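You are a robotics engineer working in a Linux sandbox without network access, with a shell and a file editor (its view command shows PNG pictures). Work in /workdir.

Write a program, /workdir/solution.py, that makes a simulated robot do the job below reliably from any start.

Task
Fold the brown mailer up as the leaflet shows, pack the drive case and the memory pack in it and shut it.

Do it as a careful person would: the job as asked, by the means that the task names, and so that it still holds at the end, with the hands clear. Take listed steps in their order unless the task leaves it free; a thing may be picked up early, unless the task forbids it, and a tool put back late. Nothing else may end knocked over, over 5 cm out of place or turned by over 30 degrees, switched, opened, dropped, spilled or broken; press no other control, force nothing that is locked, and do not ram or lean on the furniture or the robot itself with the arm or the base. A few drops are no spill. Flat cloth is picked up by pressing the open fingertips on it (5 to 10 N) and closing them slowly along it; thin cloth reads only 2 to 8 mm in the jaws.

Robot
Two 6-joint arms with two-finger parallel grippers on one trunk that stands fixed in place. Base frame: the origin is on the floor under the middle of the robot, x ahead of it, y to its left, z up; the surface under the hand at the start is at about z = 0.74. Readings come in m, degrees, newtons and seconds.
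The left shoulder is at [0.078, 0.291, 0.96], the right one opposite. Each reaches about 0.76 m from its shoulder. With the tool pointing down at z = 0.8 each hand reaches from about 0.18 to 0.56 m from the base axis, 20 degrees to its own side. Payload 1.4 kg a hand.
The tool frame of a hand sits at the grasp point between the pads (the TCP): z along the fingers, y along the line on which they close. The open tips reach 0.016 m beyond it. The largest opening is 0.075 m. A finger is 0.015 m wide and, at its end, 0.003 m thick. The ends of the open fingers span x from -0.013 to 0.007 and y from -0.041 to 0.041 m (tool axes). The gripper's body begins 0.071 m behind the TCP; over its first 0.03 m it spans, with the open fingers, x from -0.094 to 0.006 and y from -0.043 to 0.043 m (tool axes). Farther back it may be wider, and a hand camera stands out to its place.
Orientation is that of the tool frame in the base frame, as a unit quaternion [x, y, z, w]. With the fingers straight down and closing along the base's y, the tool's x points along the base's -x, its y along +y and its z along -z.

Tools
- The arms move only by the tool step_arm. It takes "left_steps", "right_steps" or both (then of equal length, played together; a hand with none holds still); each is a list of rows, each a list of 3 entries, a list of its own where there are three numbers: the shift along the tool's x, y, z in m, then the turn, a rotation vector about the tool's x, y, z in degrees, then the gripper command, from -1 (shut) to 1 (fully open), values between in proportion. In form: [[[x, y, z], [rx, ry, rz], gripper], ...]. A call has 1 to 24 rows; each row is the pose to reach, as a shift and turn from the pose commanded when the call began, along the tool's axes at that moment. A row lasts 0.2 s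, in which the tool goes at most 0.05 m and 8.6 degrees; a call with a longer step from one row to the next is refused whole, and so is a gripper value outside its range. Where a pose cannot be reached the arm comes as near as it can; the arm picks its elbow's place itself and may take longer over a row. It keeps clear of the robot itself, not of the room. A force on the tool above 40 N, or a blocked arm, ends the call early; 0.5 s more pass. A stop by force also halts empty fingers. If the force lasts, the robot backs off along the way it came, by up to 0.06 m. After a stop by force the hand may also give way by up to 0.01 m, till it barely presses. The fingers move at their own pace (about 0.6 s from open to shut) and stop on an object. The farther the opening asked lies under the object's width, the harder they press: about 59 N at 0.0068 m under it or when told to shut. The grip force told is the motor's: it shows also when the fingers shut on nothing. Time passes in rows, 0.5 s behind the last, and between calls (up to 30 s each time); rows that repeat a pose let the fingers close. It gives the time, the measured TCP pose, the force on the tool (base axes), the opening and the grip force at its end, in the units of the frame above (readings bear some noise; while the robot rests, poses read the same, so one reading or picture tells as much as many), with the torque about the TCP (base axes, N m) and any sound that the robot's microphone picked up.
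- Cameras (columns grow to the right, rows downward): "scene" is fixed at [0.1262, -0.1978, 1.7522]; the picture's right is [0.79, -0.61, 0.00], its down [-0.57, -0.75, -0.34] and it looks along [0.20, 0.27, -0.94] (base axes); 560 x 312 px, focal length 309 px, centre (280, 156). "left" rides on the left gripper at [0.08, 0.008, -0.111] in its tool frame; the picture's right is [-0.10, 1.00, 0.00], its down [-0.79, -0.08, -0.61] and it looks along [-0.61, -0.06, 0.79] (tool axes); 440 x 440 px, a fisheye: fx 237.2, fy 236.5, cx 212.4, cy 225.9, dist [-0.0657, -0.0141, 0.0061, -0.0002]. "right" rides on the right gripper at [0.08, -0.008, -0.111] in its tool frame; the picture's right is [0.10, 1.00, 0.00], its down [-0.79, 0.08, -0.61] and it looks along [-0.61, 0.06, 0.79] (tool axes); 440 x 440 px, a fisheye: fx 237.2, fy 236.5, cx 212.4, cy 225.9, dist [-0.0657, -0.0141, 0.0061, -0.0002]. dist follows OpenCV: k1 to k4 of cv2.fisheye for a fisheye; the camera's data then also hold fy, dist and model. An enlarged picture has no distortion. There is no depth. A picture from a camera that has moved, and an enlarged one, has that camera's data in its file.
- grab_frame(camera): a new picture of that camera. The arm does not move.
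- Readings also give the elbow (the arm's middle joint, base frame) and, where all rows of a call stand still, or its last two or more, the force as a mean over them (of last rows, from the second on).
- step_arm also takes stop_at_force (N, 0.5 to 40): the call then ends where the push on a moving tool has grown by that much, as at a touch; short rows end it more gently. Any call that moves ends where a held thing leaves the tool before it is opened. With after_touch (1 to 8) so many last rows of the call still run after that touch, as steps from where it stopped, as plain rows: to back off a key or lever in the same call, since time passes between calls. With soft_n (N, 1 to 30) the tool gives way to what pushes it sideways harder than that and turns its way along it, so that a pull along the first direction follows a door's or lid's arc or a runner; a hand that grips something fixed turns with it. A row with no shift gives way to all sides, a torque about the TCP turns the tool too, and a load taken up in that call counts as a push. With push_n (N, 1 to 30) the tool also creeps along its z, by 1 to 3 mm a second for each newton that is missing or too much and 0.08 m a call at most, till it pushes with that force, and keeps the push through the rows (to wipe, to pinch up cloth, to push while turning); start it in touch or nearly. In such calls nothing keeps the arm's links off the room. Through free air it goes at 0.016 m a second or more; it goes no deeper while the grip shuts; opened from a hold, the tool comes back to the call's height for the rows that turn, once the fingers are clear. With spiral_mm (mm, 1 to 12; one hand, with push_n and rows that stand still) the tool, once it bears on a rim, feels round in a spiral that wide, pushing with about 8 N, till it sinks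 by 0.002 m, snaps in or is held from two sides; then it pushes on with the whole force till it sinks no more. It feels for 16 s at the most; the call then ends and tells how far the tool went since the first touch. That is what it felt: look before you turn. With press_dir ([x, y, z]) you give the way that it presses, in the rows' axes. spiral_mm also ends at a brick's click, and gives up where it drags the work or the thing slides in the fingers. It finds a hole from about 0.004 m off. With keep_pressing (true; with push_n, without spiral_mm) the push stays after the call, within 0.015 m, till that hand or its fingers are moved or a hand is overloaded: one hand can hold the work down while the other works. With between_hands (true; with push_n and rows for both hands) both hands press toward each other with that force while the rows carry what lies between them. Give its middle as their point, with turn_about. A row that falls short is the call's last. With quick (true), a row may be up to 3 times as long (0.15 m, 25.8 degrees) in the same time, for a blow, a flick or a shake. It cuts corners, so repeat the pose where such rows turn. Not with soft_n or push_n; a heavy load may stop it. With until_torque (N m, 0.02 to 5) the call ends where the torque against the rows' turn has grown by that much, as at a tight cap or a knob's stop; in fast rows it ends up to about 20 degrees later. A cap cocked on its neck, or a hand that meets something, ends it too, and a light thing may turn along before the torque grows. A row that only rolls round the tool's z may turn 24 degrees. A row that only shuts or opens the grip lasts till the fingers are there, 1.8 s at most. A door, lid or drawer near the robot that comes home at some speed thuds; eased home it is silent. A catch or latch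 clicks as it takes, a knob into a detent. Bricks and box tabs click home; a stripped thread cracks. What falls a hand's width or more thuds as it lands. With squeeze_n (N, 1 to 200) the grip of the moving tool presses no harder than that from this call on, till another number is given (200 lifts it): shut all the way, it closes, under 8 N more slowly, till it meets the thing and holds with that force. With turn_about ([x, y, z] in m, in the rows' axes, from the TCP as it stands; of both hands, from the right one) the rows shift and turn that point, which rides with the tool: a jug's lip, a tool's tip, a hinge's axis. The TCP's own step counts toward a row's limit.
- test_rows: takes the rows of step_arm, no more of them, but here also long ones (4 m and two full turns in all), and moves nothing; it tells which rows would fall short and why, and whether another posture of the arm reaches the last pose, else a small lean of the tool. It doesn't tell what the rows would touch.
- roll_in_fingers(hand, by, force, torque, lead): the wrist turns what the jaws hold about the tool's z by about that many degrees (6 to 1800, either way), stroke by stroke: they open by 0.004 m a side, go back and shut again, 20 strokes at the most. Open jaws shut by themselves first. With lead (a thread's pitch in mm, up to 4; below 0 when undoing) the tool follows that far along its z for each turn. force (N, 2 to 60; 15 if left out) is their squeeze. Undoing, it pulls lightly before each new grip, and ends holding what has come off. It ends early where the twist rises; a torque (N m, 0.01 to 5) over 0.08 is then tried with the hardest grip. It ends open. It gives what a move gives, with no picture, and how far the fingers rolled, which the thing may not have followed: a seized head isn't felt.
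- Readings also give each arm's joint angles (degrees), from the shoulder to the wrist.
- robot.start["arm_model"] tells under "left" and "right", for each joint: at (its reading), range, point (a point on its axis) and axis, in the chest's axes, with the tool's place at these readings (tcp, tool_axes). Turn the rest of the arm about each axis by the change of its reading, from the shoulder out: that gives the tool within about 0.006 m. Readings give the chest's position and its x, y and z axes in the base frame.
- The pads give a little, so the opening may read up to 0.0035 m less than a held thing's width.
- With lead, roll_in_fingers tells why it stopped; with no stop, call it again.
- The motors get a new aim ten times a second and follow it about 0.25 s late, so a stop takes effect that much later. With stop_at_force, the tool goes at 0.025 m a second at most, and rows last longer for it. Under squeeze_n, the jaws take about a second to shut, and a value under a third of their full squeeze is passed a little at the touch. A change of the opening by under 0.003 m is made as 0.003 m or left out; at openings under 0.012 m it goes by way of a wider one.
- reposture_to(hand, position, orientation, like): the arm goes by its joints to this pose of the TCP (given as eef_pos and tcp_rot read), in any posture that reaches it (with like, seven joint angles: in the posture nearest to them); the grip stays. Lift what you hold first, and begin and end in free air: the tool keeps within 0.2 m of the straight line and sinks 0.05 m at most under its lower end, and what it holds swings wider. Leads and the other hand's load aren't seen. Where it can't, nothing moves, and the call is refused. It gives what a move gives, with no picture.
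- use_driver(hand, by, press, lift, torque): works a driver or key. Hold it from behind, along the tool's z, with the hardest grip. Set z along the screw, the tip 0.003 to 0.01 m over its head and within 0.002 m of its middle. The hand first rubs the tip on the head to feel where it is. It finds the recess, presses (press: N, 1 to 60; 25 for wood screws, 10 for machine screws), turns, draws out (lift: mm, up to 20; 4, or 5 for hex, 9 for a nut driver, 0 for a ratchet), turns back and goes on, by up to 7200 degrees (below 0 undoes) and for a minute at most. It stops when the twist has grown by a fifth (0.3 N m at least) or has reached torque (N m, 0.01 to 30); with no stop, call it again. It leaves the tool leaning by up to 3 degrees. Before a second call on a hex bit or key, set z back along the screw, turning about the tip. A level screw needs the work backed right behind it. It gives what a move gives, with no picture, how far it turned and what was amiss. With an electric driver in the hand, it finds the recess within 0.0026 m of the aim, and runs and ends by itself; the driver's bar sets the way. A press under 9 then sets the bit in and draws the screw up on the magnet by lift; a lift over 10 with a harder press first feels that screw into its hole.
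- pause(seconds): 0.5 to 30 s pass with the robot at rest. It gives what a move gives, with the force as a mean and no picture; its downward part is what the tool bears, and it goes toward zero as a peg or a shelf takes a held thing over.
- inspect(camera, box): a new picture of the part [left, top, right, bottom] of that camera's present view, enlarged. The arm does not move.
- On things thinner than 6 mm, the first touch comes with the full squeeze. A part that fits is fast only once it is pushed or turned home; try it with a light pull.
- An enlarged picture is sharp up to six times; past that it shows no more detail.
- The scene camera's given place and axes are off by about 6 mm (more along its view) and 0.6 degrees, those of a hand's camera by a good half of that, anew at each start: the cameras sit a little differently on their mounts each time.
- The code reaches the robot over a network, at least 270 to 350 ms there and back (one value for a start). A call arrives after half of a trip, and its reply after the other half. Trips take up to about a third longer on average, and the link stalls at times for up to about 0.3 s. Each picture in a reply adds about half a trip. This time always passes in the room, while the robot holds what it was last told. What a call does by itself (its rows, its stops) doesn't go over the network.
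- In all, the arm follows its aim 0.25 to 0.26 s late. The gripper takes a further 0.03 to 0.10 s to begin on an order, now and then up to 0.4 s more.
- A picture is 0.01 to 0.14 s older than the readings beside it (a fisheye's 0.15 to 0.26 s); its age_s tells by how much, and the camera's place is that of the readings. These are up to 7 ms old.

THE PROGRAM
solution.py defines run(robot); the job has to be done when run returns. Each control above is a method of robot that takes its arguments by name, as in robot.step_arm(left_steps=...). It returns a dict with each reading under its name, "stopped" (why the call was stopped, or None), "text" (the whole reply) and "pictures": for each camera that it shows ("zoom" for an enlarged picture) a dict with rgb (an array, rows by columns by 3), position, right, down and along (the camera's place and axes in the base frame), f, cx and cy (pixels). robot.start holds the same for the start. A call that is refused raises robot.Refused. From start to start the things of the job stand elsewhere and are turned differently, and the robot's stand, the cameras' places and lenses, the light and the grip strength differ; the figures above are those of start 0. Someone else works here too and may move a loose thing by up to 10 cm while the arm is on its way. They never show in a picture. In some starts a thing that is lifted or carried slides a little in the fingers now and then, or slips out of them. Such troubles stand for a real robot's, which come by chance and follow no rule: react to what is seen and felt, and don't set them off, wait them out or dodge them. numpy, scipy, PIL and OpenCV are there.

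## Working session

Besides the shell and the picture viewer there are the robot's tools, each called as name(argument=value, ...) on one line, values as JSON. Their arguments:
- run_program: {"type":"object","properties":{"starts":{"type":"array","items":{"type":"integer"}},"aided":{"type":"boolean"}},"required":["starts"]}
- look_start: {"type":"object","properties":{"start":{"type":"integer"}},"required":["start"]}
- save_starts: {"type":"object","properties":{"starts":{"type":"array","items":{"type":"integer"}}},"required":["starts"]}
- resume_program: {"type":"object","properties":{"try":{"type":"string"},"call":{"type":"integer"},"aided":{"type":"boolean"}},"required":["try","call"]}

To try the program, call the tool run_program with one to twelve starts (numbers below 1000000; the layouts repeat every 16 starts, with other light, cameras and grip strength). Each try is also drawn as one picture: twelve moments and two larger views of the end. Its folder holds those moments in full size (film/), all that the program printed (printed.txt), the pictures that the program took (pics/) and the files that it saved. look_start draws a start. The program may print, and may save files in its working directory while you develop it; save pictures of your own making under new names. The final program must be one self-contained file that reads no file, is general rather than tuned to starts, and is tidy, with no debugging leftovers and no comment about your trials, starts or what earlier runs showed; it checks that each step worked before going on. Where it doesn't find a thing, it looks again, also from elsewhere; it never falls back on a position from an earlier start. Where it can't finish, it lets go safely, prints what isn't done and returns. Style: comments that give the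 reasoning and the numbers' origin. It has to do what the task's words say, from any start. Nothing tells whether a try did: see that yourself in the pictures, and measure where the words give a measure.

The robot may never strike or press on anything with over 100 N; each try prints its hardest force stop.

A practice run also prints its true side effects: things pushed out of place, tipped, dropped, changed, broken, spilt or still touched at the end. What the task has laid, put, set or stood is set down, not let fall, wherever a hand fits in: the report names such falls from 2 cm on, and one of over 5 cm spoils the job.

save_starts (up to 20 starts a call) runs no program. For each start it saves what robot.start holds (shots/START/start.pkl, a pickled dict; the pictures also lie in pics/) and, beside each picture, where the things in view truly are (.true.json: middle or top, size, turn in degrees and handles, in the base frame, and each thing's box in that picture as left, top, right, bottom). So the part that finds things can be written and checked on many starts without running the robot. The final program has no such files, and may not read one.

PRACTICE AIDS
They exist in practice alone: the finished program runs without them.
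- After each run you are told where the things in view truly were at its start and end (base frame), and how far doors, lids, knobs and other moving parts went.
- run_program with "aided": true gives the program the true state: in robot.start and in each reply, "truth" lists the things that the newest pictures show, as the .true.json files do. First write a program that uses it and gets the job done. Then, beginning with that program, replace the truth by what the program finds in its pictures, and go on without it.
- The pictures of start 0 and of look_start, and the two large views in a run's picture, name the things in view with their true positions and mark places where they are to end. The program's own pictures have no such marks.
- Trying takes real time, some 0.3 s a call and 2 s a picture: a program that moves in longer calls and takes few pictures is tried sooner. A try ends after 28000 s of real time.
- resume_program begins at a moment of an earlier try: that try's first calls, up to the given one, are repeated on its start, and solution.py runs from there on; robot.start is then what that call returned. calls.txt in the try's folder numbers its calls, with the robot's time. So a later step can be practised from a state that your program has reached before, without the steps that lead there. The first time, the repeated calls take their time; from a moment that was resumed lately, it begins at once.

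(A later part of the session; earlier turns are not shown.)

```bash
cd /workdir; ls; wc -l dev/src/*.py; cat dev/e13.py
```

```text
__pycache__
dev
pics
runs
shots
solution.py
start0
  104 dev/src/10_geom.py
  146 dev/src/20_arm.py
   90 dev/src/30_view.py
  183 dev/src/40_mailer.py
  109 dev/src/50_rig.py
   54 dev/src/60_calib.py
   39 dev/src/70_fold.py
  134 dev/src/75_job.py
  859 total
def run(robot):
    rig,d=load_state(robot,STATE); L,R=rig.arms; box=boxed(d); J=Job(rig,box)
    rise(rig,R,60)
    J.open_side(-1); peek(rig,box,'opened')
    J.pinch_side(-1); print(R.opening)
    rise(rig,L,60)
    goal=np.array([400,-15,-15.]); A=box.frame; T0=R.goal
    rig.move({R:[on_table(*(box.place+(goal-box.place)*f))@inv(A)@T0 for f in steps(0,1,.15)]}); box.place=goal
    peek(rig,box,'shifted')
    J.raise_front()
    a=0
    for b in (20,40,70,100,120,135):
        J.push_front(a,b); a=b
    rig.look(L)
    J.leave_front(a)
    peek(rig,box,'front')
    save_state(rig,'s',box=box.__dict__)
```

```bash
cd /workdir; cat dev/src/10_geom.py dev/src/20_arm.py dev/src/40_mailer.py
```

```text
import cv2
import numpy as np
from scipy.ndimage import map_coordinates
from scipy.spatial.transform import Rotation

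# Lengths are in mm throughout; metres appear only where the robot is spoken to.
TABLE = 740.0
X, Y, Z = np.eye(3)


class Failed(Exception):
    """A step could not be made to work."""


# ------------------------------------------------------------------ geometry

def unit(v):
    v = np.asarray(v, float)
    return v / np.linalg.norm(v, axis=-1, keepdims=True)


def cross(a, b):
    """np.cross without its overhead, which would dominate the arm's kinematics."""
    return a[..., [1, 2, 0]] * b[..., [2, 0, 1]] - a[..., [2, 0, 1]] * b[..., [1, 2, 0]]


def spin(v):
    """Rotation matrix of a rotation vector (radians)."""
    a = np.sqrt(v @ v)
    if a < 1e-12:
        return np.eye(3)
    x, y, z = v / a
    k = np.array([[0, -z, y], [z, 0, -x], [-y, x, 0]])
    return np.eye(3) + np.sin(a) * k + (1 - np.cos(a)) * k @ k


def rot(axis, deg):
    return spin(unit(axis) * np.radians(deg))


def rotvec(R):
    v = np.array([R[2, 1] - R[1, 2], R[0, 2] - R[2, 0], R[1, 0] - R[0, 1]]) / 2
    s, c = np.sqrt(v @ v), (np.trace(R) - 1) / 2
    if c < -0.9:
        return Rotation.from_matrix(R).as_rotvec()
    return v if s < 1e-9 else v * np.arctan2(s, c) / s


def pose(p=(0, 0, 0), R=None):
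    T = np.eye(4)
    T[:3, 3] = p
    if R is not None:
        T[:3, :3] = R
    return T


def twist(d):
    """Pose from a shift and a rotation vector."""
    return pose(d[:3], spin(d[3:]))


def inv(T):
    return pose(-T[:3, :3].T @ T[:3, 3], T[:3, :3].T)


def apply(T, P):
    return np.asarray(P, float) @ T[:3, :3].T + T[:3, 3]


def gap(A, B):
    """Shift and rotation vector, in the outer frame's axes, that take pose A to pose B."""
    return np.r_[B[:3, 3] - A[:3, 3], rotvec(B[:3, :3] @ A[:3, :3].T)]


def blend(A, B, f):
    d = gap(A, B) * f
    return pose(A[:3, 3] + d[:3], spin(d[3:]) @ A[:3, :3])


def apart(A, B):
    """Distance (mm) and angle (degrees) between two poses."""
    d = gap(A, B)
    return np.linalg.norm(d[:3]), np.degrees(np.linalg.norm(d[3:]))


def on_table(x, y, yaw):
    return pose((x, y, TABLE), rot(Z, yaw))


def wrap(deg, period=360):
    return (deg + period / 2) % period - period / 2


def along_edges(chains, step):
    """Evenly spaced points on polylines, with the direction of the line at each."""
    points, ways = [], []
    for chain in chains:
        for a, b in zip(np.array(chain[:-1], float), np.array(chain[1:], float)):
            n = max(1, int(np.linalg.norm(b - a) / step))
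            points += [a + (b - a) * (i + 0.5) / n for i in range(n)]
            ways += [unit(b - a)] * n
    return np.array(points), np.array(ways)


# ------------------------------------------------------------------ the arms

DEG = np.pi / 180
JOINTS = [0, 1, 3, 4, 5, 6]      # the third of the seven listed joints does not exist


class Arm:
    """One arm: the kinematics that its readings follow, and where it truly is.

    The readings come from the motors. The true hand differs from them by what `error` holds:
    the place of the arm's foot (6), the joints' zeros (6), the camera's seat on the hand (6),
    the joints' sag per N m of weight (6) and their play (6). It is fitted anew at each start.
    """
    FOOT, ZERO, SEAT, SAG, PLAY = (slice(6 * i, 6 * i + 6) for i in range(5))
    # Usual values and spreads of the errors; the seat's are those given for the hand cameras.
    USUAL = np.r_[0, 0, 0, 0, -.7 * DEG, np.zeros(13), np.array([0, .06, .05, .4, .4, 0]) * DEG,
                  np.array([.16, .05, .01, .11, .09, .08]) * DEG]
    SPREAD = np.r_[[12] * 3, np.array([.2, .5, .2, .8, .8, .8, 2.5, 2.5, 2.5]) * DEG,
                   [3.5] * 3, [.3 * DEG] * 3, np.array([.001, .02, .03, .1, .15, .001]) * DEG,
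                   [.025 * DEG] * 6]
    # A moving joint trails its command by its friction over its stiffness.
    FRICTION = np.array([.24, .76, .56, .40, .44, .44]) * DEG
    STIFFNESS = np.array([80, 80, 80, 10, 10, 10])                   # N m / rad

    def __init__(self, name, start):
        self.name, self.side = name, 1 if name == "left" else -1
        model, chest = start["arm_model"][name], np.array(start["chest position"])
        self.home = np.radians(model["at"])[JOINTS]
        self.low, self.high = np.radians(model["range"])[JOINTS].T
        self.points = (np.array(model["point"])[JOINTS] + chest) * 1000
        self.axes = unit(np.array(model["axis"])[JOINTS])
        self.tool = pose((model["tcp"] + chest) * 1000,
                         Rotation.from_matrix(np.array(model["tool_axes"]).T).as_matrix())
        self.mount = inv(self.tool) @ stated_pose(start["pictures"][name])
        self.error = self.USUAL.copy()
        self.q = self.home.copy()           # motor angles as last read
        self.aim = self.home.copy()         # motor angles wanted at the end of the last move
        self.sent = self.home.copy()        # motor angles commanded to get there
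        self.way = np.zeros(6)              # the way each joint last went
        self.goal = self.tool.copy()        # true pose wanted at the end of the last move
        self.load = np.zeros(3)             # force (N) with which the hand is meant to press
        self.grip, self.opening = 1.0, start[name + "_opening"] * 1000

    def chain(self, q):
        """Tool pose, joint points and joint axes of the ideal arm."""
        R, t, points, axes = np.eye(3), np.zeros(3), np.empty((6, 3)), np.empty((6, 3))
        for i in range(6):
            points[i], axes[i] = R @ self.points[i] + t, R @ self.axes[i]
            R = R @ spin(self.axes[i] * (q[i] - self.home[i]))
            t = points[i] - R @ self.points[i]
        return pose(t, R) @ self.tool, points, axes

    def jacobian(self, q):
        T, points, axes = self.chain(q)
        return T, np.vstack([cross(axes, T[:3, 3] - points).T, axes.T])

    def weight_torques(self, q):
        """N m on each joint from point masses (kg) for upper arm, forearm, wrist and hand."""
        T, points, axes = self.chain(q)
        masses = (((points[1] + points[2]) / 2, 1.2, 2), ((points[2] + points[3]) / 2, 0.9, 3),
                  (points[4], 0.45, 4), (apply(T, (-40, 0, -110)), 0.9, 6))
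        torque = np.zeros(6)
        for at, kg, n in masses:
            torque[:n] -= 9.81e-3 * kg * cross(axes[:n], at - points[:n])[:, 2]
        return torque

    def bend(self, q, way, error, torque=None):
        """How far the links are from the motors' angles."""
        torque = self.weight_torques(q) if torque is None else torque
        # Play is taken up behind the motion in the big joints, by the hand's weight in the wrist.
        slack = np.r_[-way[:3], np.tanh(torque[3:] / 0.05)]
        return error[self.ZERO] + error[self.SAG] * torque + error[self.PLAY] * slack

    @staticmethod
    def foot(error):
        middle = pose((400, 0, TABLE))      # turned about the work, so shifts and turns decouple
        return middle @ twist(error[Arm.FOOT]) @ inv(middle)

    def true_pose(self, q=None, way=None, error=None, torque=None):
        q, way = self.q if q is None else q, self.way if way is None else way
        error = self.error if error is None else error
        return self.foot(error) @ self.chain(q + self.bend(q, way, error, torque))[0]

    def camera_seat(self, error=None):
        return self.mount @ twist((self.error if error is None else error)[self.SEAT])

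    def ideal_angles(self, T, q, margin=0.0):
        """Angles near q that put the ideal arm at T, and by how much (about mm) it misses."""
        weight = np.array([1, 1, 1, 200, 200, 200])
        for _ in range(40):
            now, J = self.jacobian(q)
            miss, J = gap(now, T) * weight, J * weight[:, None]
            step = np.linalg.solve(J.T @ J + 20 * np.eye(6), J.T @ miss)
            new = np.clip(q + step * min(1, 0.35 / (np.abs(step).max() + 1e-12)),
                          self.low + margin, self.high - margin)
            done, q = np.abs(new - q).max() < 2e-5, new
            if done:
                break
        return q, np.linalg.norm(miss)

    def angles_for(self, T, q, way=None):
        """Motor angles near q that truly put the hand at T, and the miss."""
        way = self.way if way is None else way
        links, miss = self.ideal_angles(inv(self.foot(self.error)) @ T, q, -0.2)
        q = links - self.bend(links, way, self.error)
        inside = np.clip(q, self.low + DEG, self.high - DEG)
        return inside, miss + 200 * np.abs(inside - q).max()

    def read(self, reply):
        """Motor angles from the rounded joint and pose readings together."""
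        q = np.radians(reply[self.name + "_joint angles"])[JOINTS]
        T = pose(np.array(reply[self.name + "_eef_pos"]) * 1000,
                 Rotation.from_quat(reply[self.name + "_tcp_rot"]).as_matrix())
        now, J = self.jacobian(q)
        weight = 1 / np.array([.15, .15, .15, 6e-4, 6e-4, 6e-4])
        J = J * weight[:, None]
        self.q = q + np.linalg.solve(J.T @ J + np.eye(6) / (.03 * DEG) ** 2,
                                     J.T @ (gap(now, T) * weight))
        self.opening = reply[self.name + "_opening"] * 1000
        self.force = np.array(reply[self.name + "_ft_force"])

    def command_for(self, T, load):
        """Motor command that brings the hand to T next, pressing with `load` (N) at the tips.

        Each joint is led by its friction in the way it has to go, so that it does not trail.
        """
        q, miss = self.angles_for(T, self.aim)
        turn = q - self.aim
        way = np.where(np.abs(turn) > 0.04 * DEG, np.sign(turn), self.way)
        q = q + self.error[self.PLAY] * np.r_[(way - self.way)[:3], 0, 0, 0]
        self.aim, self.way, self.goal, self.load = q, way, T, np.asarray(load, float)
        return q + 0.85 * self.FRICTION * way + self.give(q, self.load), miss

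    def tip(self):
        return apply(self.true_pose(), (0, 0, TIP))

    def tip_error(self):
        return self.tip() - apply(self.goal, (0, 0, TIP))

    def give(self, q, load):
        """Turn of the soft joints under a force at the fingertips."""
        T, points, axes = self.chain(q)
        lever = cross(axes, apply(T, (0, 0, TIP)) - points) / 1000
        return lever @ load / self.STIFFNESS


# ------------------------------------------------------------------ the mailer

# The mailer's frame lies under the middle of its floor: x toward the lid, y to the left, z up.
# Sizes were measured on rectified pictures of the flat blank.
THICK = 2.8


def mirrored(half):
    return half + [(x, -y) for x, y in reversed(half)]


def make_panels():
    """name: (parent, a point of the crease, the crease's axis, outline in the flat blank)."""
    ear = [(57.3, 90), (57.3, 135.8), (61.2, 139.8), (97, 139.8), (111.2, 114.8), (112.7, 90)]
    panels = {
        "floor": (None, None, None, mirrored([(-54, 93), (54, 93)])),
        "front": ("floor", (-54, 0), Y, mirrored(
            [(-104, 1), (-105.5, 5.5), (-109.5, 9.5), (-115, 11), (-115, 90.2), (-54, 90.2)])),
        "back": ("floor", (54, 0), -Y, mirrored([(54, 90.2), (115.2, 90.2)])),
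        "lid": ("back", (115.2, 0), -Y, mirrored([(115.2, 82.3), (219.5, 82.3)])),
        "flap": ("lid", (219.5, 0), -Y, mirrored(
            [(219.5, 77.3), (252, 77.3), (260, 75.7), (267.6, 70.5), (272, 63.3), (273.7, 55.5)])),
    }
    for s in (1, -1):
        for name, parent, y, outline in (
                ("front ear", "front", 90, [(-x, y) for x, y in reversed(ear)]),
                ("back ear", "back", 90, ear),
                ("outer", "floor", 93, [(-55.4, 93), (-55.4, 154.4), (55.4, 154.4), (55.4, 93)]),
                ("top", ("outer", s), 154.2, [(-51.3, 154.2), (-51, 161), (51, 161), (51.3, 154.2)]),
                ("inner", ("top", s), 161, [(-51, 161), (-48.2, 219.8), (48.2, 219.8), (51, 161)]),
                ("wing", "lid", 82, [(118, 82), (119, 90.5), (123, 99.6), (128.4, 107.4),
                                     (136.9, 116.1), (148.6, 125.4), (162, 133.7), (194.3, 133.7),
                                     (212.7, 82)])):
            panels[name, s] = (parent, (0, s * y), s * X, [(x, s * y) for x, y in outline[::s]])
    return panels


PANELS = make_panels()


class Mailer:
    """Where the mailer lies and how far each crease is folded (degrees; 90 in the shut box)."""

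    def __init__(self, place):
        self.place = np.array(place, float)         # x, y, and the turn about z in degrees
        self.fold = {name: 0.0 for name in PANELS if name != "floor"}

    @property
    def frame(self):
        return on_table(*self.place)

    def hand(self, side, at, heading, lean=0.0, toward=0.0, point=(0, 0, TIP)):
        """As hand(), in the mailer's frame and with the tool's `point` at `at`.

        The figures are those for the left side; on the right (side -1) all is mirrored.
        """
        T = hand(np.multiply(at, (1, side, 1)), side * heading, lean, side * toward)
        return self.frame @ T @ pose(TIP * Z - np.multiply(point, (1, side, 1)))

    def panel_poses(self, changes=None, frame=None):
        """For each panel, the pose that takes points of the flat blank to where they are now."""
        fold = {**self.fold, **(changes or {})}
        poses = {"floor": self.frame if frame is None else frame}
        for name, (parent, at, axis, _) in PANELS.items():
            if parent:
                R, at = spin(axis * fold[name] * DEG), np.r_[at, THICK / 2]
                poses[name] = poses[parent] @ pose(at - R @ at, R)
        return poses


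def rim_samples(step=4.0):
    """Points on the flat blank's rim, the way the rim runs there, and its outward normal."""
    solids = [np.float32(p[3]) for p in PANELS.values()]
    points, ways = along_edges([p[3] + p[3][:1] for p in PANELS.values()], step)
    out = np.c_[-ways[:, 1], ways[:, 0]]
    free = [all(cv2.pointPolygonTest(s, tuple(p + n * d), False) < 0 for s in solids for d in (1, 4))
            for p, n in zip(points, out)]
    return tuple(np.c_[a[free], np.zeros(sum(free))] for a in (points, ways, out))


RIM = rim_samples()
POSE_STEPS = np.r_[[1e-2] * 3, [1e-4] * 3]


def rim_targets(view, camera, reach):
    """Rim points of the flat blank, seen from `camera` in its frame, and the edges found."""
    P, way, out = RIM
    turned_away = ((camera[:3, 3] - P) * out).sum(1) < 0    # then the upper corner is the outline
    P = P + np.outer(turned_away * THICK, Z)
    uv, n = view.across(P, way, out, camera)
    shift, found = card_edges(view, uv, n, reach)
    return P[found], n[found], ((uv * n).sum(1) + shift)[found]


def camera_from_blank(view, camera, reaches=(24, 16, 10, 6, 4, 3, 3)):
    """The camera's pose in the flat blank's frame, its information matrix, and the fit's count."""
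    info, count = np.zeros((6, 6)), 0
    for reach in reaches:
        P, n, target = rim_targets(view, camera, reach)
        if len(P) < 30:
            return camera, info, 0
        x, info, r = solve_robust(
            lambda x: (view.project(P, camera @ twist(x)) * n).sum(1) - target, np.zeros(6),
            POSE_STEPS, (np.zeros(6), np.r_[[8] * 3, [4 * DEG] * 3]), max(0.5, reach / 6), 3)
        camera, count = camera @ twist(x), int((np.abs(r) < 0.7).sum())
    return camera, info, count


def finger_outline():
    """Points on the outline of the open fingers, as the hand's own camera sees it (tool frame)."""
    lines = (((6.1, 2.45, 13), (6.1, 6.35, -9), 6, Y), ((6.1, 8.65, -16), (6.1, 20.8, -45), 6, Y),
             ((-13.1, 0, 9), (-35.9, 0, -25), 10, -Y), ((6.1, 0.8, 15.5), (6.1, 1.2, 15.5), 3, Z))
    rows = [(p * (1, s, 1), unit(np.subtract(b, a)) * (1, s, 1), out * (1, s, 1))
            for s in (1, -1) for a, b, n, out in lines for p in np.linspace(a, b, n) + 38.1 * Y]
    return tuple(np.array(column) for column in zip(*rows))


def seat_from_fingers(arm, views):
    """The camera's seat error from pictures of the wide open fingers, with its information."""
    P, way, out = finger_outline()
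    x, prior = np.zeros(6), (np.zeros(6), Arm.SPREAD[Arm.SEAT])
    for reach in (12, 6, 3, 2, 2):
        uv, n = views[0].across(P, way, out, arm.mount @ twist(x))
        shifts = np.ma.array([np.ma.array(shift, mask=~found) for shift, found in
                              (finger_edges(view, uv, n, reach) for view in views)])
        shift = np.ma.median(shifts, 0)
        ok, target = ~np.ma.getmaskarray(shift), (uv * n).sum(1) + shift.filled(0)
        x, info, _ = solve_robust(
            lambda x: ((views[0].project(P, arm.mount @ twist(x)) * n).sum(1) - target)[ok],
            x, POSE_STEPS, prior, max(0.4, reach / 6))
    return x, info


def whitener(info, floor):
    """Matrix that scales a 6-vector by its uncertainty: that of `info`, plus `floor`."""
    cover = np.linalg.inv(info + np.diag(1e-4 / floor ** 2)) + np.diag(floor ** 2)
    return np.linalg.cholesky(np.linalg.inv(cover)).T


def fit_arms(arms, sights, seats, place, place_spread):
    """Fit both arms' errors and the blank's place to sights of the flat blank.

    A sight is (arm, motor angles, ways, camera pose in the blank's frame, information).
    """
    size = len(Arm.USUAL)
    floor = np.r_[[.3] * 3, [.06 * DEG] * 3]        # what the model of the arm leaves unexplained
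    rows = [(arm, q, way, arm.weight_torques(q), inv(camera), whitener(info, floor))
            for arm, q, way, camera, info in sights]

    def residual(x):
        errors = {arm: x[3 + i * size:3 + (i + 1) * size] for i, arm in enumerate(arms)}
        to_blank, r = inv(on_table(*x[:3])), []
        for arm, q, way, torque, from_seen, white in rows:
            e = errors[arm]
            D = from_seen @ to_blank @ arm.true_pose(q, way, e, torque) @ arm.camera_seat(e)
            r.append(white @ gap(np.eye(4), D))
        for arm, (seat, info) in seats.items():
            r.append(whitener(info, floor / 3) @ (errors[arm][Arm.SEAT] - seat))
        return np.concatenate(r) / 3        # so that the robust fit lets go from 3 sigma on

    spread = np.r_[place_spread, np.tile(Arm.SPREAD, len(arms))]
    prior = np.r_[place, np.tile(Arm.USUAL, len(arms))], 3 * spread
    x = np.concatenate([place] + [arm.error for arm in arms])
    for scale in (30, 4, 1):
        x, _, r = solve_robust(lambda x: residual(x) / scale, x, spread / 100,
                               (prior[0], prior[1] * scale), 1, 1 if scale > 1 else 2)
    for i, arm in enumerate(arms):
        arm.error = x[3 + i * size:3 + (i + 1) * size]
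    return x[:3], 3 * r


def place_flat(views, place, reaches=(14, 8, 4, 3)):
    """The flat blank's place from calibrated views, and how many rim points bear it out."""
    place = np.array(place, float)
    for reach in reaches:
        seen = [(v, *rim_targets(v, inv(on_table(*place)) @ v.camera, reach)) for v in views]
        place, _, r = solve_robust(
            lambda x: np.concatenate([(v.project(apply(on_table(*x), P)) * n).sum(1) - target
                                      for v, P, n, target in seen]),
            place, np.full(3, 1e-2), (place, np.array([20, 20, 10.])), max(0.7, reach / 5), 3)
    return place, int((np.abs(r) < 1.5).sum())
```

```bash
cd /workdir; cat dev/src/50_rig.py dev/src/70_fold.py dev/src/75_job.py
```

```text
# ------------------------------------------------------------------ moving

DOWN = np.diag([-1.0, 1.0, -1.0])       # fingers straight down, camera toward the robot
NO_LOAD = np.zeros(3)


def stroke(A, B, speed, turn=6.0):
    """Poses on the straight way from A to B, `speed` mm or `turn` degrees from row to row."""
    mm, deg = apart(A, B)
    n = max(1, int(np.ceil(max(mm / speed, deg / turn))))
    return [blend(A, B, (i + 1) / n) for i in range(n)]


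class Rig:
    """Both arms, moved by true poses, and the cameras."""

    def __init__(self, robot):
        self.robot = robot
        self.left, self.right = self.arms = [Arm(n, robot.start) for n in ("left", "right")]
        self.reply = robot.start

    def send(self, commands, **options):
        """Play motor commands, {arm: [(angles, grip), ...]}, as rows; the shorter list waits."""
        length = max(len(c) for c in commands.values())
        rows = {arm: [(arm.chain(q)[0], q, grip) for q, grip in c + c[-1:] * (length - len(c))]
                for arm, c in commands.items()}
        fine = {arm: [] for arm in rows}
        last = {arm: arm.chain(arm.sent)[0] for arm in rows}
        for i in range(length):         # split what exceeds the limit of 50 mm and 8.6 degrees
            n = max(len(stroke(last[arm], r[i][0], 48, 8.3)) for arm, r in rows.items())
            for arm, r in rows.items():
                fine[arm] += [(blend(last[arm], r[i][0], (k + 1) / n), *r[i][1:]) for k in range(n)]
                last[arm] = r[i][0]
        for first in range(0, len(fine[arm]), 24):
            steps = {}
            for arm, r in fine.items():
                origin, part = inv(arm.chain(arm.sent)[0]), r[first:first + 24]
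                steps[arm.name + "_steps"] = [
                    [(D[:3, 3] / 1000).tolist(), np.degrees(rotvec(D[:3, :3])).tolist(), float(grip)]
                    for D, grip in ((origin @ T, grip) for T, _, grip in part)]
                arm.sent = arm.ideal_angles(part[-1][0], part[-1][1], -0.2)[0]
            self.take(self.robot.step_arm(**steps, **options))
            if self.reply["stopped"]:
                print("stopped:", self.reply["stopped"])
                for arm in fine:        # a stop leaves the measured pose as the commanded one
                    arm.sent, arm.aim, arm.goal = arm.q.copy(), arm.q.copy(), arm.true_pose()
                return False
        return True

    def take(self, reply):
        self.reply = reply
        for arm in self.arms:
            arm.read(reply)

    def move(self, paths, **options):
        """Take each arm through its waypoints: poses, or (pose, load) or (pose, load, grip)."""
        commands = {}
        for arm, path in paths.items():
            commands[arm] = []
            for point in path:
                T, load, arm.grip = (*point, arm.grip)[:3] if isinstance(point, tuple) \
                    else (point, NO_LOAD, arm.grip)
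                q, miss = arm.command_for(T, load)
                if miss > 3:
                    print("out of reach", arm.name, round(miss), T[:3, 3].round(), np.degrees(q).round())
                commands[arm].append((np.clip(q, arm.low, arm.high), arm.grip))
        return self.send(commands, **options)

    def settle(self, *arms, within=0.8):
        """In free air: nudge the joints that stuck short of their aim."""
        for _ in range(3):
            commands = {}
            for arm in arms:
                if np.linalg.norm(arm.tip_error()) > within:
                    short = arm.aim - arm.q
                    way = np.where(np.abs(short) > 0.05 * DEG, np.sign(short), 0)
                    q = np.where(way == 0, arm.sent, np.where(
                        way == arm.way, arm.sent + short, arm.aim + 0.8 * arm.FRICTION * way))
                    arm.way = np.where(way == 0, arm.way, way)
                    arm.aim = arm.angles_for(arm.goal, arm.aim)[0]
                    commands[arm] = [(q, arm.grip)]
            if not commands:
                return
            self.send(commands)

    def swing(self, arm, T, speed=35):
        """Poses from the arm's present goal to T: the tips go straight, the joints turn evenly."""
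        goal = arm.angles_for(T, arm.aim)[0]
        ends = [apply(P, TIP * Z) for P in (arm.goal, T)]

        def at(f):
            R = arm.true_pose(arm.aim + (goal - arm.aim) * f)[:3, :3]
            return pose(ends[0] + (ends[1] - ends[0]) * f - TIP * R[:, 2], R)

        way = [at(f) for f in np.linspace(0, 1, 9)]
        n = max(1, int(np.ceil(8 * max(max(mm / speed, deg / 7.5)
                                       for mm, deg in map(apart, way, way[1:])))))
        return [at((i + 1) / n) for i in range(n - 1)] + [T]

    def look(self, arm):
        """A picture from a hand's camera, with the calibrated pose of that camera."""
        self.seen = self.robot.grab_frame(camera=arm.name)
        view = View(self.seen["pictures"][arm.name])
        view.q = arm.ideal_angles(view.camera @ inv(arm.mount), arm.q, -0.2)[0]
        view.way = np.tanh((arm.sent - view.q) / 0.002)
        view.camera = arm.true_pose(view.q, view.way) @ arm.camera_seat()
        return view




# ------------------------------------------------------------------ ways of handling the card

OPEN, SHUT = 1.0, -1.0
PAD = np.array([0, 38.1, TIP])      # the end of a pad of the open hand


def shifted(T, d):
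    return pose(d) @ T


def come_down(rig, arm, T, force, grip, above=30):
    """Bring the fingertips down to T from above and press there."""
    arm.grip, over = grip, shifted(T, above * Z)
    rig.move({arm: rig.swing(arm, over) + [over] + stroke(over, T, 7) 
              + [(T, -f * force * Z) for f in (0.4, 0.8, 1)]})


def rise(rig, arm, by=40):
    rig.move({arm: [arm.goal] + stroke(arm.goal, shifted(arm.goal, by * Z), 20)})


def drag(rig, box, goal, spots):
    """Slide the blank to the place `goal` under a fingertip of each hand, set on `spots`."""
    move = np.r_[goal[:2] - box.place[:2], wrap(goal[2] - box.place[2])]
    n = int(max(np.linalg.norm(move[:2]) / 8, abs(move[2]) / 2.5)) + 1
    overs, paths = {}, {}
    for arm, spot in spots.items():
        tips = [apply(on_table(*(box.place + move * i / n)), np.r_[spot, THICK]) for i in range(n + 1)]
        poses = [hand(tip, -20 * arm.side, 20, -45 * arm.side) for tip in tips]
        over, arm.grip = shifted(poses[0], 30 * Z), SHUT
        overs[arm] = rig.swing(arm, over)
        paths[arm] = stroke(over, poses[0], 7) + [(poses[0], -6 * Z)] * 2
        paths[arm] += [(T, 3 * unit(b - a + 1e-9) - 6 * Z) for T, a, b in zip(poses[1:], tips, tips[1:])]
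        paths[arm] += [paths[arm][-1], (poses[-1], -3 * Z), poses[-1]] + stroke(poses[-1], shifted(poses[-1], 40 * Z), 20)
    rig.move(overs)
    rig.move(paths)
    box.place = np.array(goal, float)


def polar(r, deg):
    return r * np.cos(deg * DEG), r * np.sin(deg * DEG)


def steps(first, last, most):
    """Even steps of at most `most` from after `first` up to `last`."""
    return np.linspace(first, last, max(1, int(np.ceil(abs(last - first) / most))) + 1)[1:]


class Job:
    RIDGE = 160.0       # where a side's inner wall bends away from the outer one

    def __init__(self, rig, box):
        self.rig, self.box = rig, box
        self.arm = {1: rig.left, -1: rig.right}

    def way(self, side, v):
        """A direction given in the mailer's frame for the left side, in the base frame."""
        return self.box.frame[:3, :3] @ np.multiply(v, (1, side, 1))

    def hold_floor(self, side, spot, heading, lean, toward, force):
        come_down(self.rig, self.arm[side], self.box.hand(side, (*spot, THICK), heading, lean, toward),
                  force, SHUT)

    def open_side(self, side, push=7.0, top=90):
        """Bend a flat side's inner wall up by the friction of one pad on its edge."""
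        rig, arm, out = self.rig, self.arm[side], self.way(side, Y)

        def at(deg, extra=0.0):
            v, z = polar(59.8 + extra, deg)
            return self.box.hand(side, (0, self.RIDGE + v, z), 0, 5, -90, PAD)

        def load(deg, radial, lift):
            return self.way(side, rot(X, deg) @ (0, -radial, lift))

        come_down(rig, arm, at(0, 7), 2.5, OPEN)
        path = [(T, -2.5 * Z) for T in stroke(arm.goal, at(0), 3)]
        path += [(at(0), load(0, f, -2.5)) for f in steps(0, push, 1.5)]
        path += [(at(a), load(a, push, min(2, 0.5 + a / 15))) for a in steps(0, top, 5)]
        rig.move({arm: path})
        note(rig,self.box,arm,'top',PAD*(1,side,1))
        # Go back with the card as it springs, so that the pad does not slip off under load.
        back = top - 45
        path = [(at(a), load(a, push, 0)) for a in steps(top, back, 9)]
        path += [(at(back), load(back, f, 0)) for f in steps(push, 0, 2.5)]
        rig.move({arm: path + [at(back, e) for e in (8, 20, 35)]})

    def pinch_side(self, side, depth=32, lean=42):
        """Take a side's bent-up inner wall by its faces."""
        rig, arm, box = self.rig, self.arm[side], self.box
        bent = box.fold["top", side] + box.fold["inner", side]
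        v, z = polar(62 - depth, max(bent, 90 - lean))
        T = box.hand(side, (0, self.RIDGE + v, z + 1), 0, lean, -90)
        before = shifted(T, self.way(side, (0, *polar(depth + 15, bent))) + (polar(62 - depth, bent)[1] - z) * Z)
        arm.grip = grip_for(26)
        rig.move({arm: rig.swing(arm, before) + stroke(before, T, 10) + [(T, NO_LOAD, SHUT)] * 5})

    def tilt(self, side, sideways, forward):
        """Poses of the pinching hand that tip the mailer up about its opposite side's corner."""
        M = self.box.frame
        corner, T = apply(M, (-48, -220 * side, 0)), self.arm[side].goal
        turns = [M[:3, :3] @ rot(-Y, forward * f) @ rot(side * X, sideways * f) @ M[:3, :3].T
                 for f in np.linspace(0, 1, 6)]
        return [pose(corner - R @ corner, R) @ T for R in turns]

    def let_go(self, side, by=45):
        arm = self.arm[side]
        arm.grip = grip_for(24)
        self.rig.move({arm: [arm.goal] * 3 + stroke(arm.goal, arm.goal @ pose(-by * Z), 15)})

    def lid_finger(self, deg, r, toward, behind=6):
        """The right hand's shut fingers behind the lid, which stands at `deg` to the floor."""
        u, z = polar(r, deg)
        du, dz = polar(behind, deg - 90)
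        return self.box.hand(-1, (54 + u + du, 60, max(z + dz, 7)), toward + 90, 55, toward)

    def raise_back(self, top=80):
        rig, box, left, right = self.rig, self.box, self.rig.left, self.rig.right
        tilts = self.tilt(1, 7, 7)
        under = self.lid_finger(0, 181, -70)
        beside = shifted(under, self.way(-1, (0, 25, 8)))
        right.grip = SHUT
        rig.move({left: tilts, right: rig.swing(right, shifted(beside, 70 * Z))})
        rig.move({right: stroke(right.goal, beside, 20) + stroke(beside, under, 8)})
        rig.move({left: tilts[::-1]})
        peek(rig,box,'lowered')
        self.let_go(1)
        rise(rig, left, 50)
        peek(rig,box,'let go')
        self.hold_floor(1, (-25, 0), -90, 25, -70, 16)
        note(rig,box,left,'hold')
        for aa in (steps(4,20,4),steps(20,40,4),steps(40,60,4),steps(60,top,4)):
          rig.move({right: [(self.lid_finger(a, 181, -70 - a / 4), self.way(1, rot(-Y, a) @ (0, 0, 1.5)))
                          for a in aa]})
          note(rig,box,right,aa[-1])
        rig.move({right: [self.lid_finger(a, 181, -70 - a / 4) for a in steps(top, top - 48, 6)]})
        rig.move({right: stroke(right.goal, shifted(right.goal, self.way(-1, (25, 60, 0))), 15)})

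    def front_finger(self, deg):
        """The left hand's shut fingers against the outside of the front wall."""
        u, z = polar(45, deg)
        du, dz = polar(5, deg - 90)
        return self.box.hand(1, (-54 - u - du, 30, max(z + dz, 5)), 45, 55 - deg / 9, -45)

    def raise_front(self):
        rig, box, left, right = self.rig, self.box, self.rig.left, self.rig.right
        tilts = self.tilt(-1, 11, 0)
        under = self.front_finger(0)
        beside = shifted(under, self.way(1, (-35, 10, 8)))
        left.grip = SHUT
        rig.move({right: tilts, left: rig.swing(left, shifted(beside, 60 * Z))})
        rig.move({left: stroke(left.goal, beside, 20) + stroke(beside, under, 8)})
        rig.move({right: tilts[::-1]})
        peek(rig,box,'lowered')
        self.let_go(-1)
        rise(rig, right, 50)
        peek(rig,box,'let go')
        self.hold_floor(-1, (25, -15), -90, 25, -90, 22)
        note(rig,box,right,'hold'); note(rig,box,left,'finger')

    def push_front(self, first, top):
        rig, box, left = self.rig, self.box, self.rig.left
        rig.move({left: [(self.front_finger(a), self.way(1, rot(Y, a) @ (0, 0, 5))) for a in steps(first, top, 7)]})
        note(rig,box,left,top)

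    def leave_front(self, top):
        rig, left = self.rig, self.rig.left
        rig.move({left: [self.front_finger(a) for a in steps(top, top - 70, 10)]})


def grip_for(opening):
    return opening / 37.5 - 1
```

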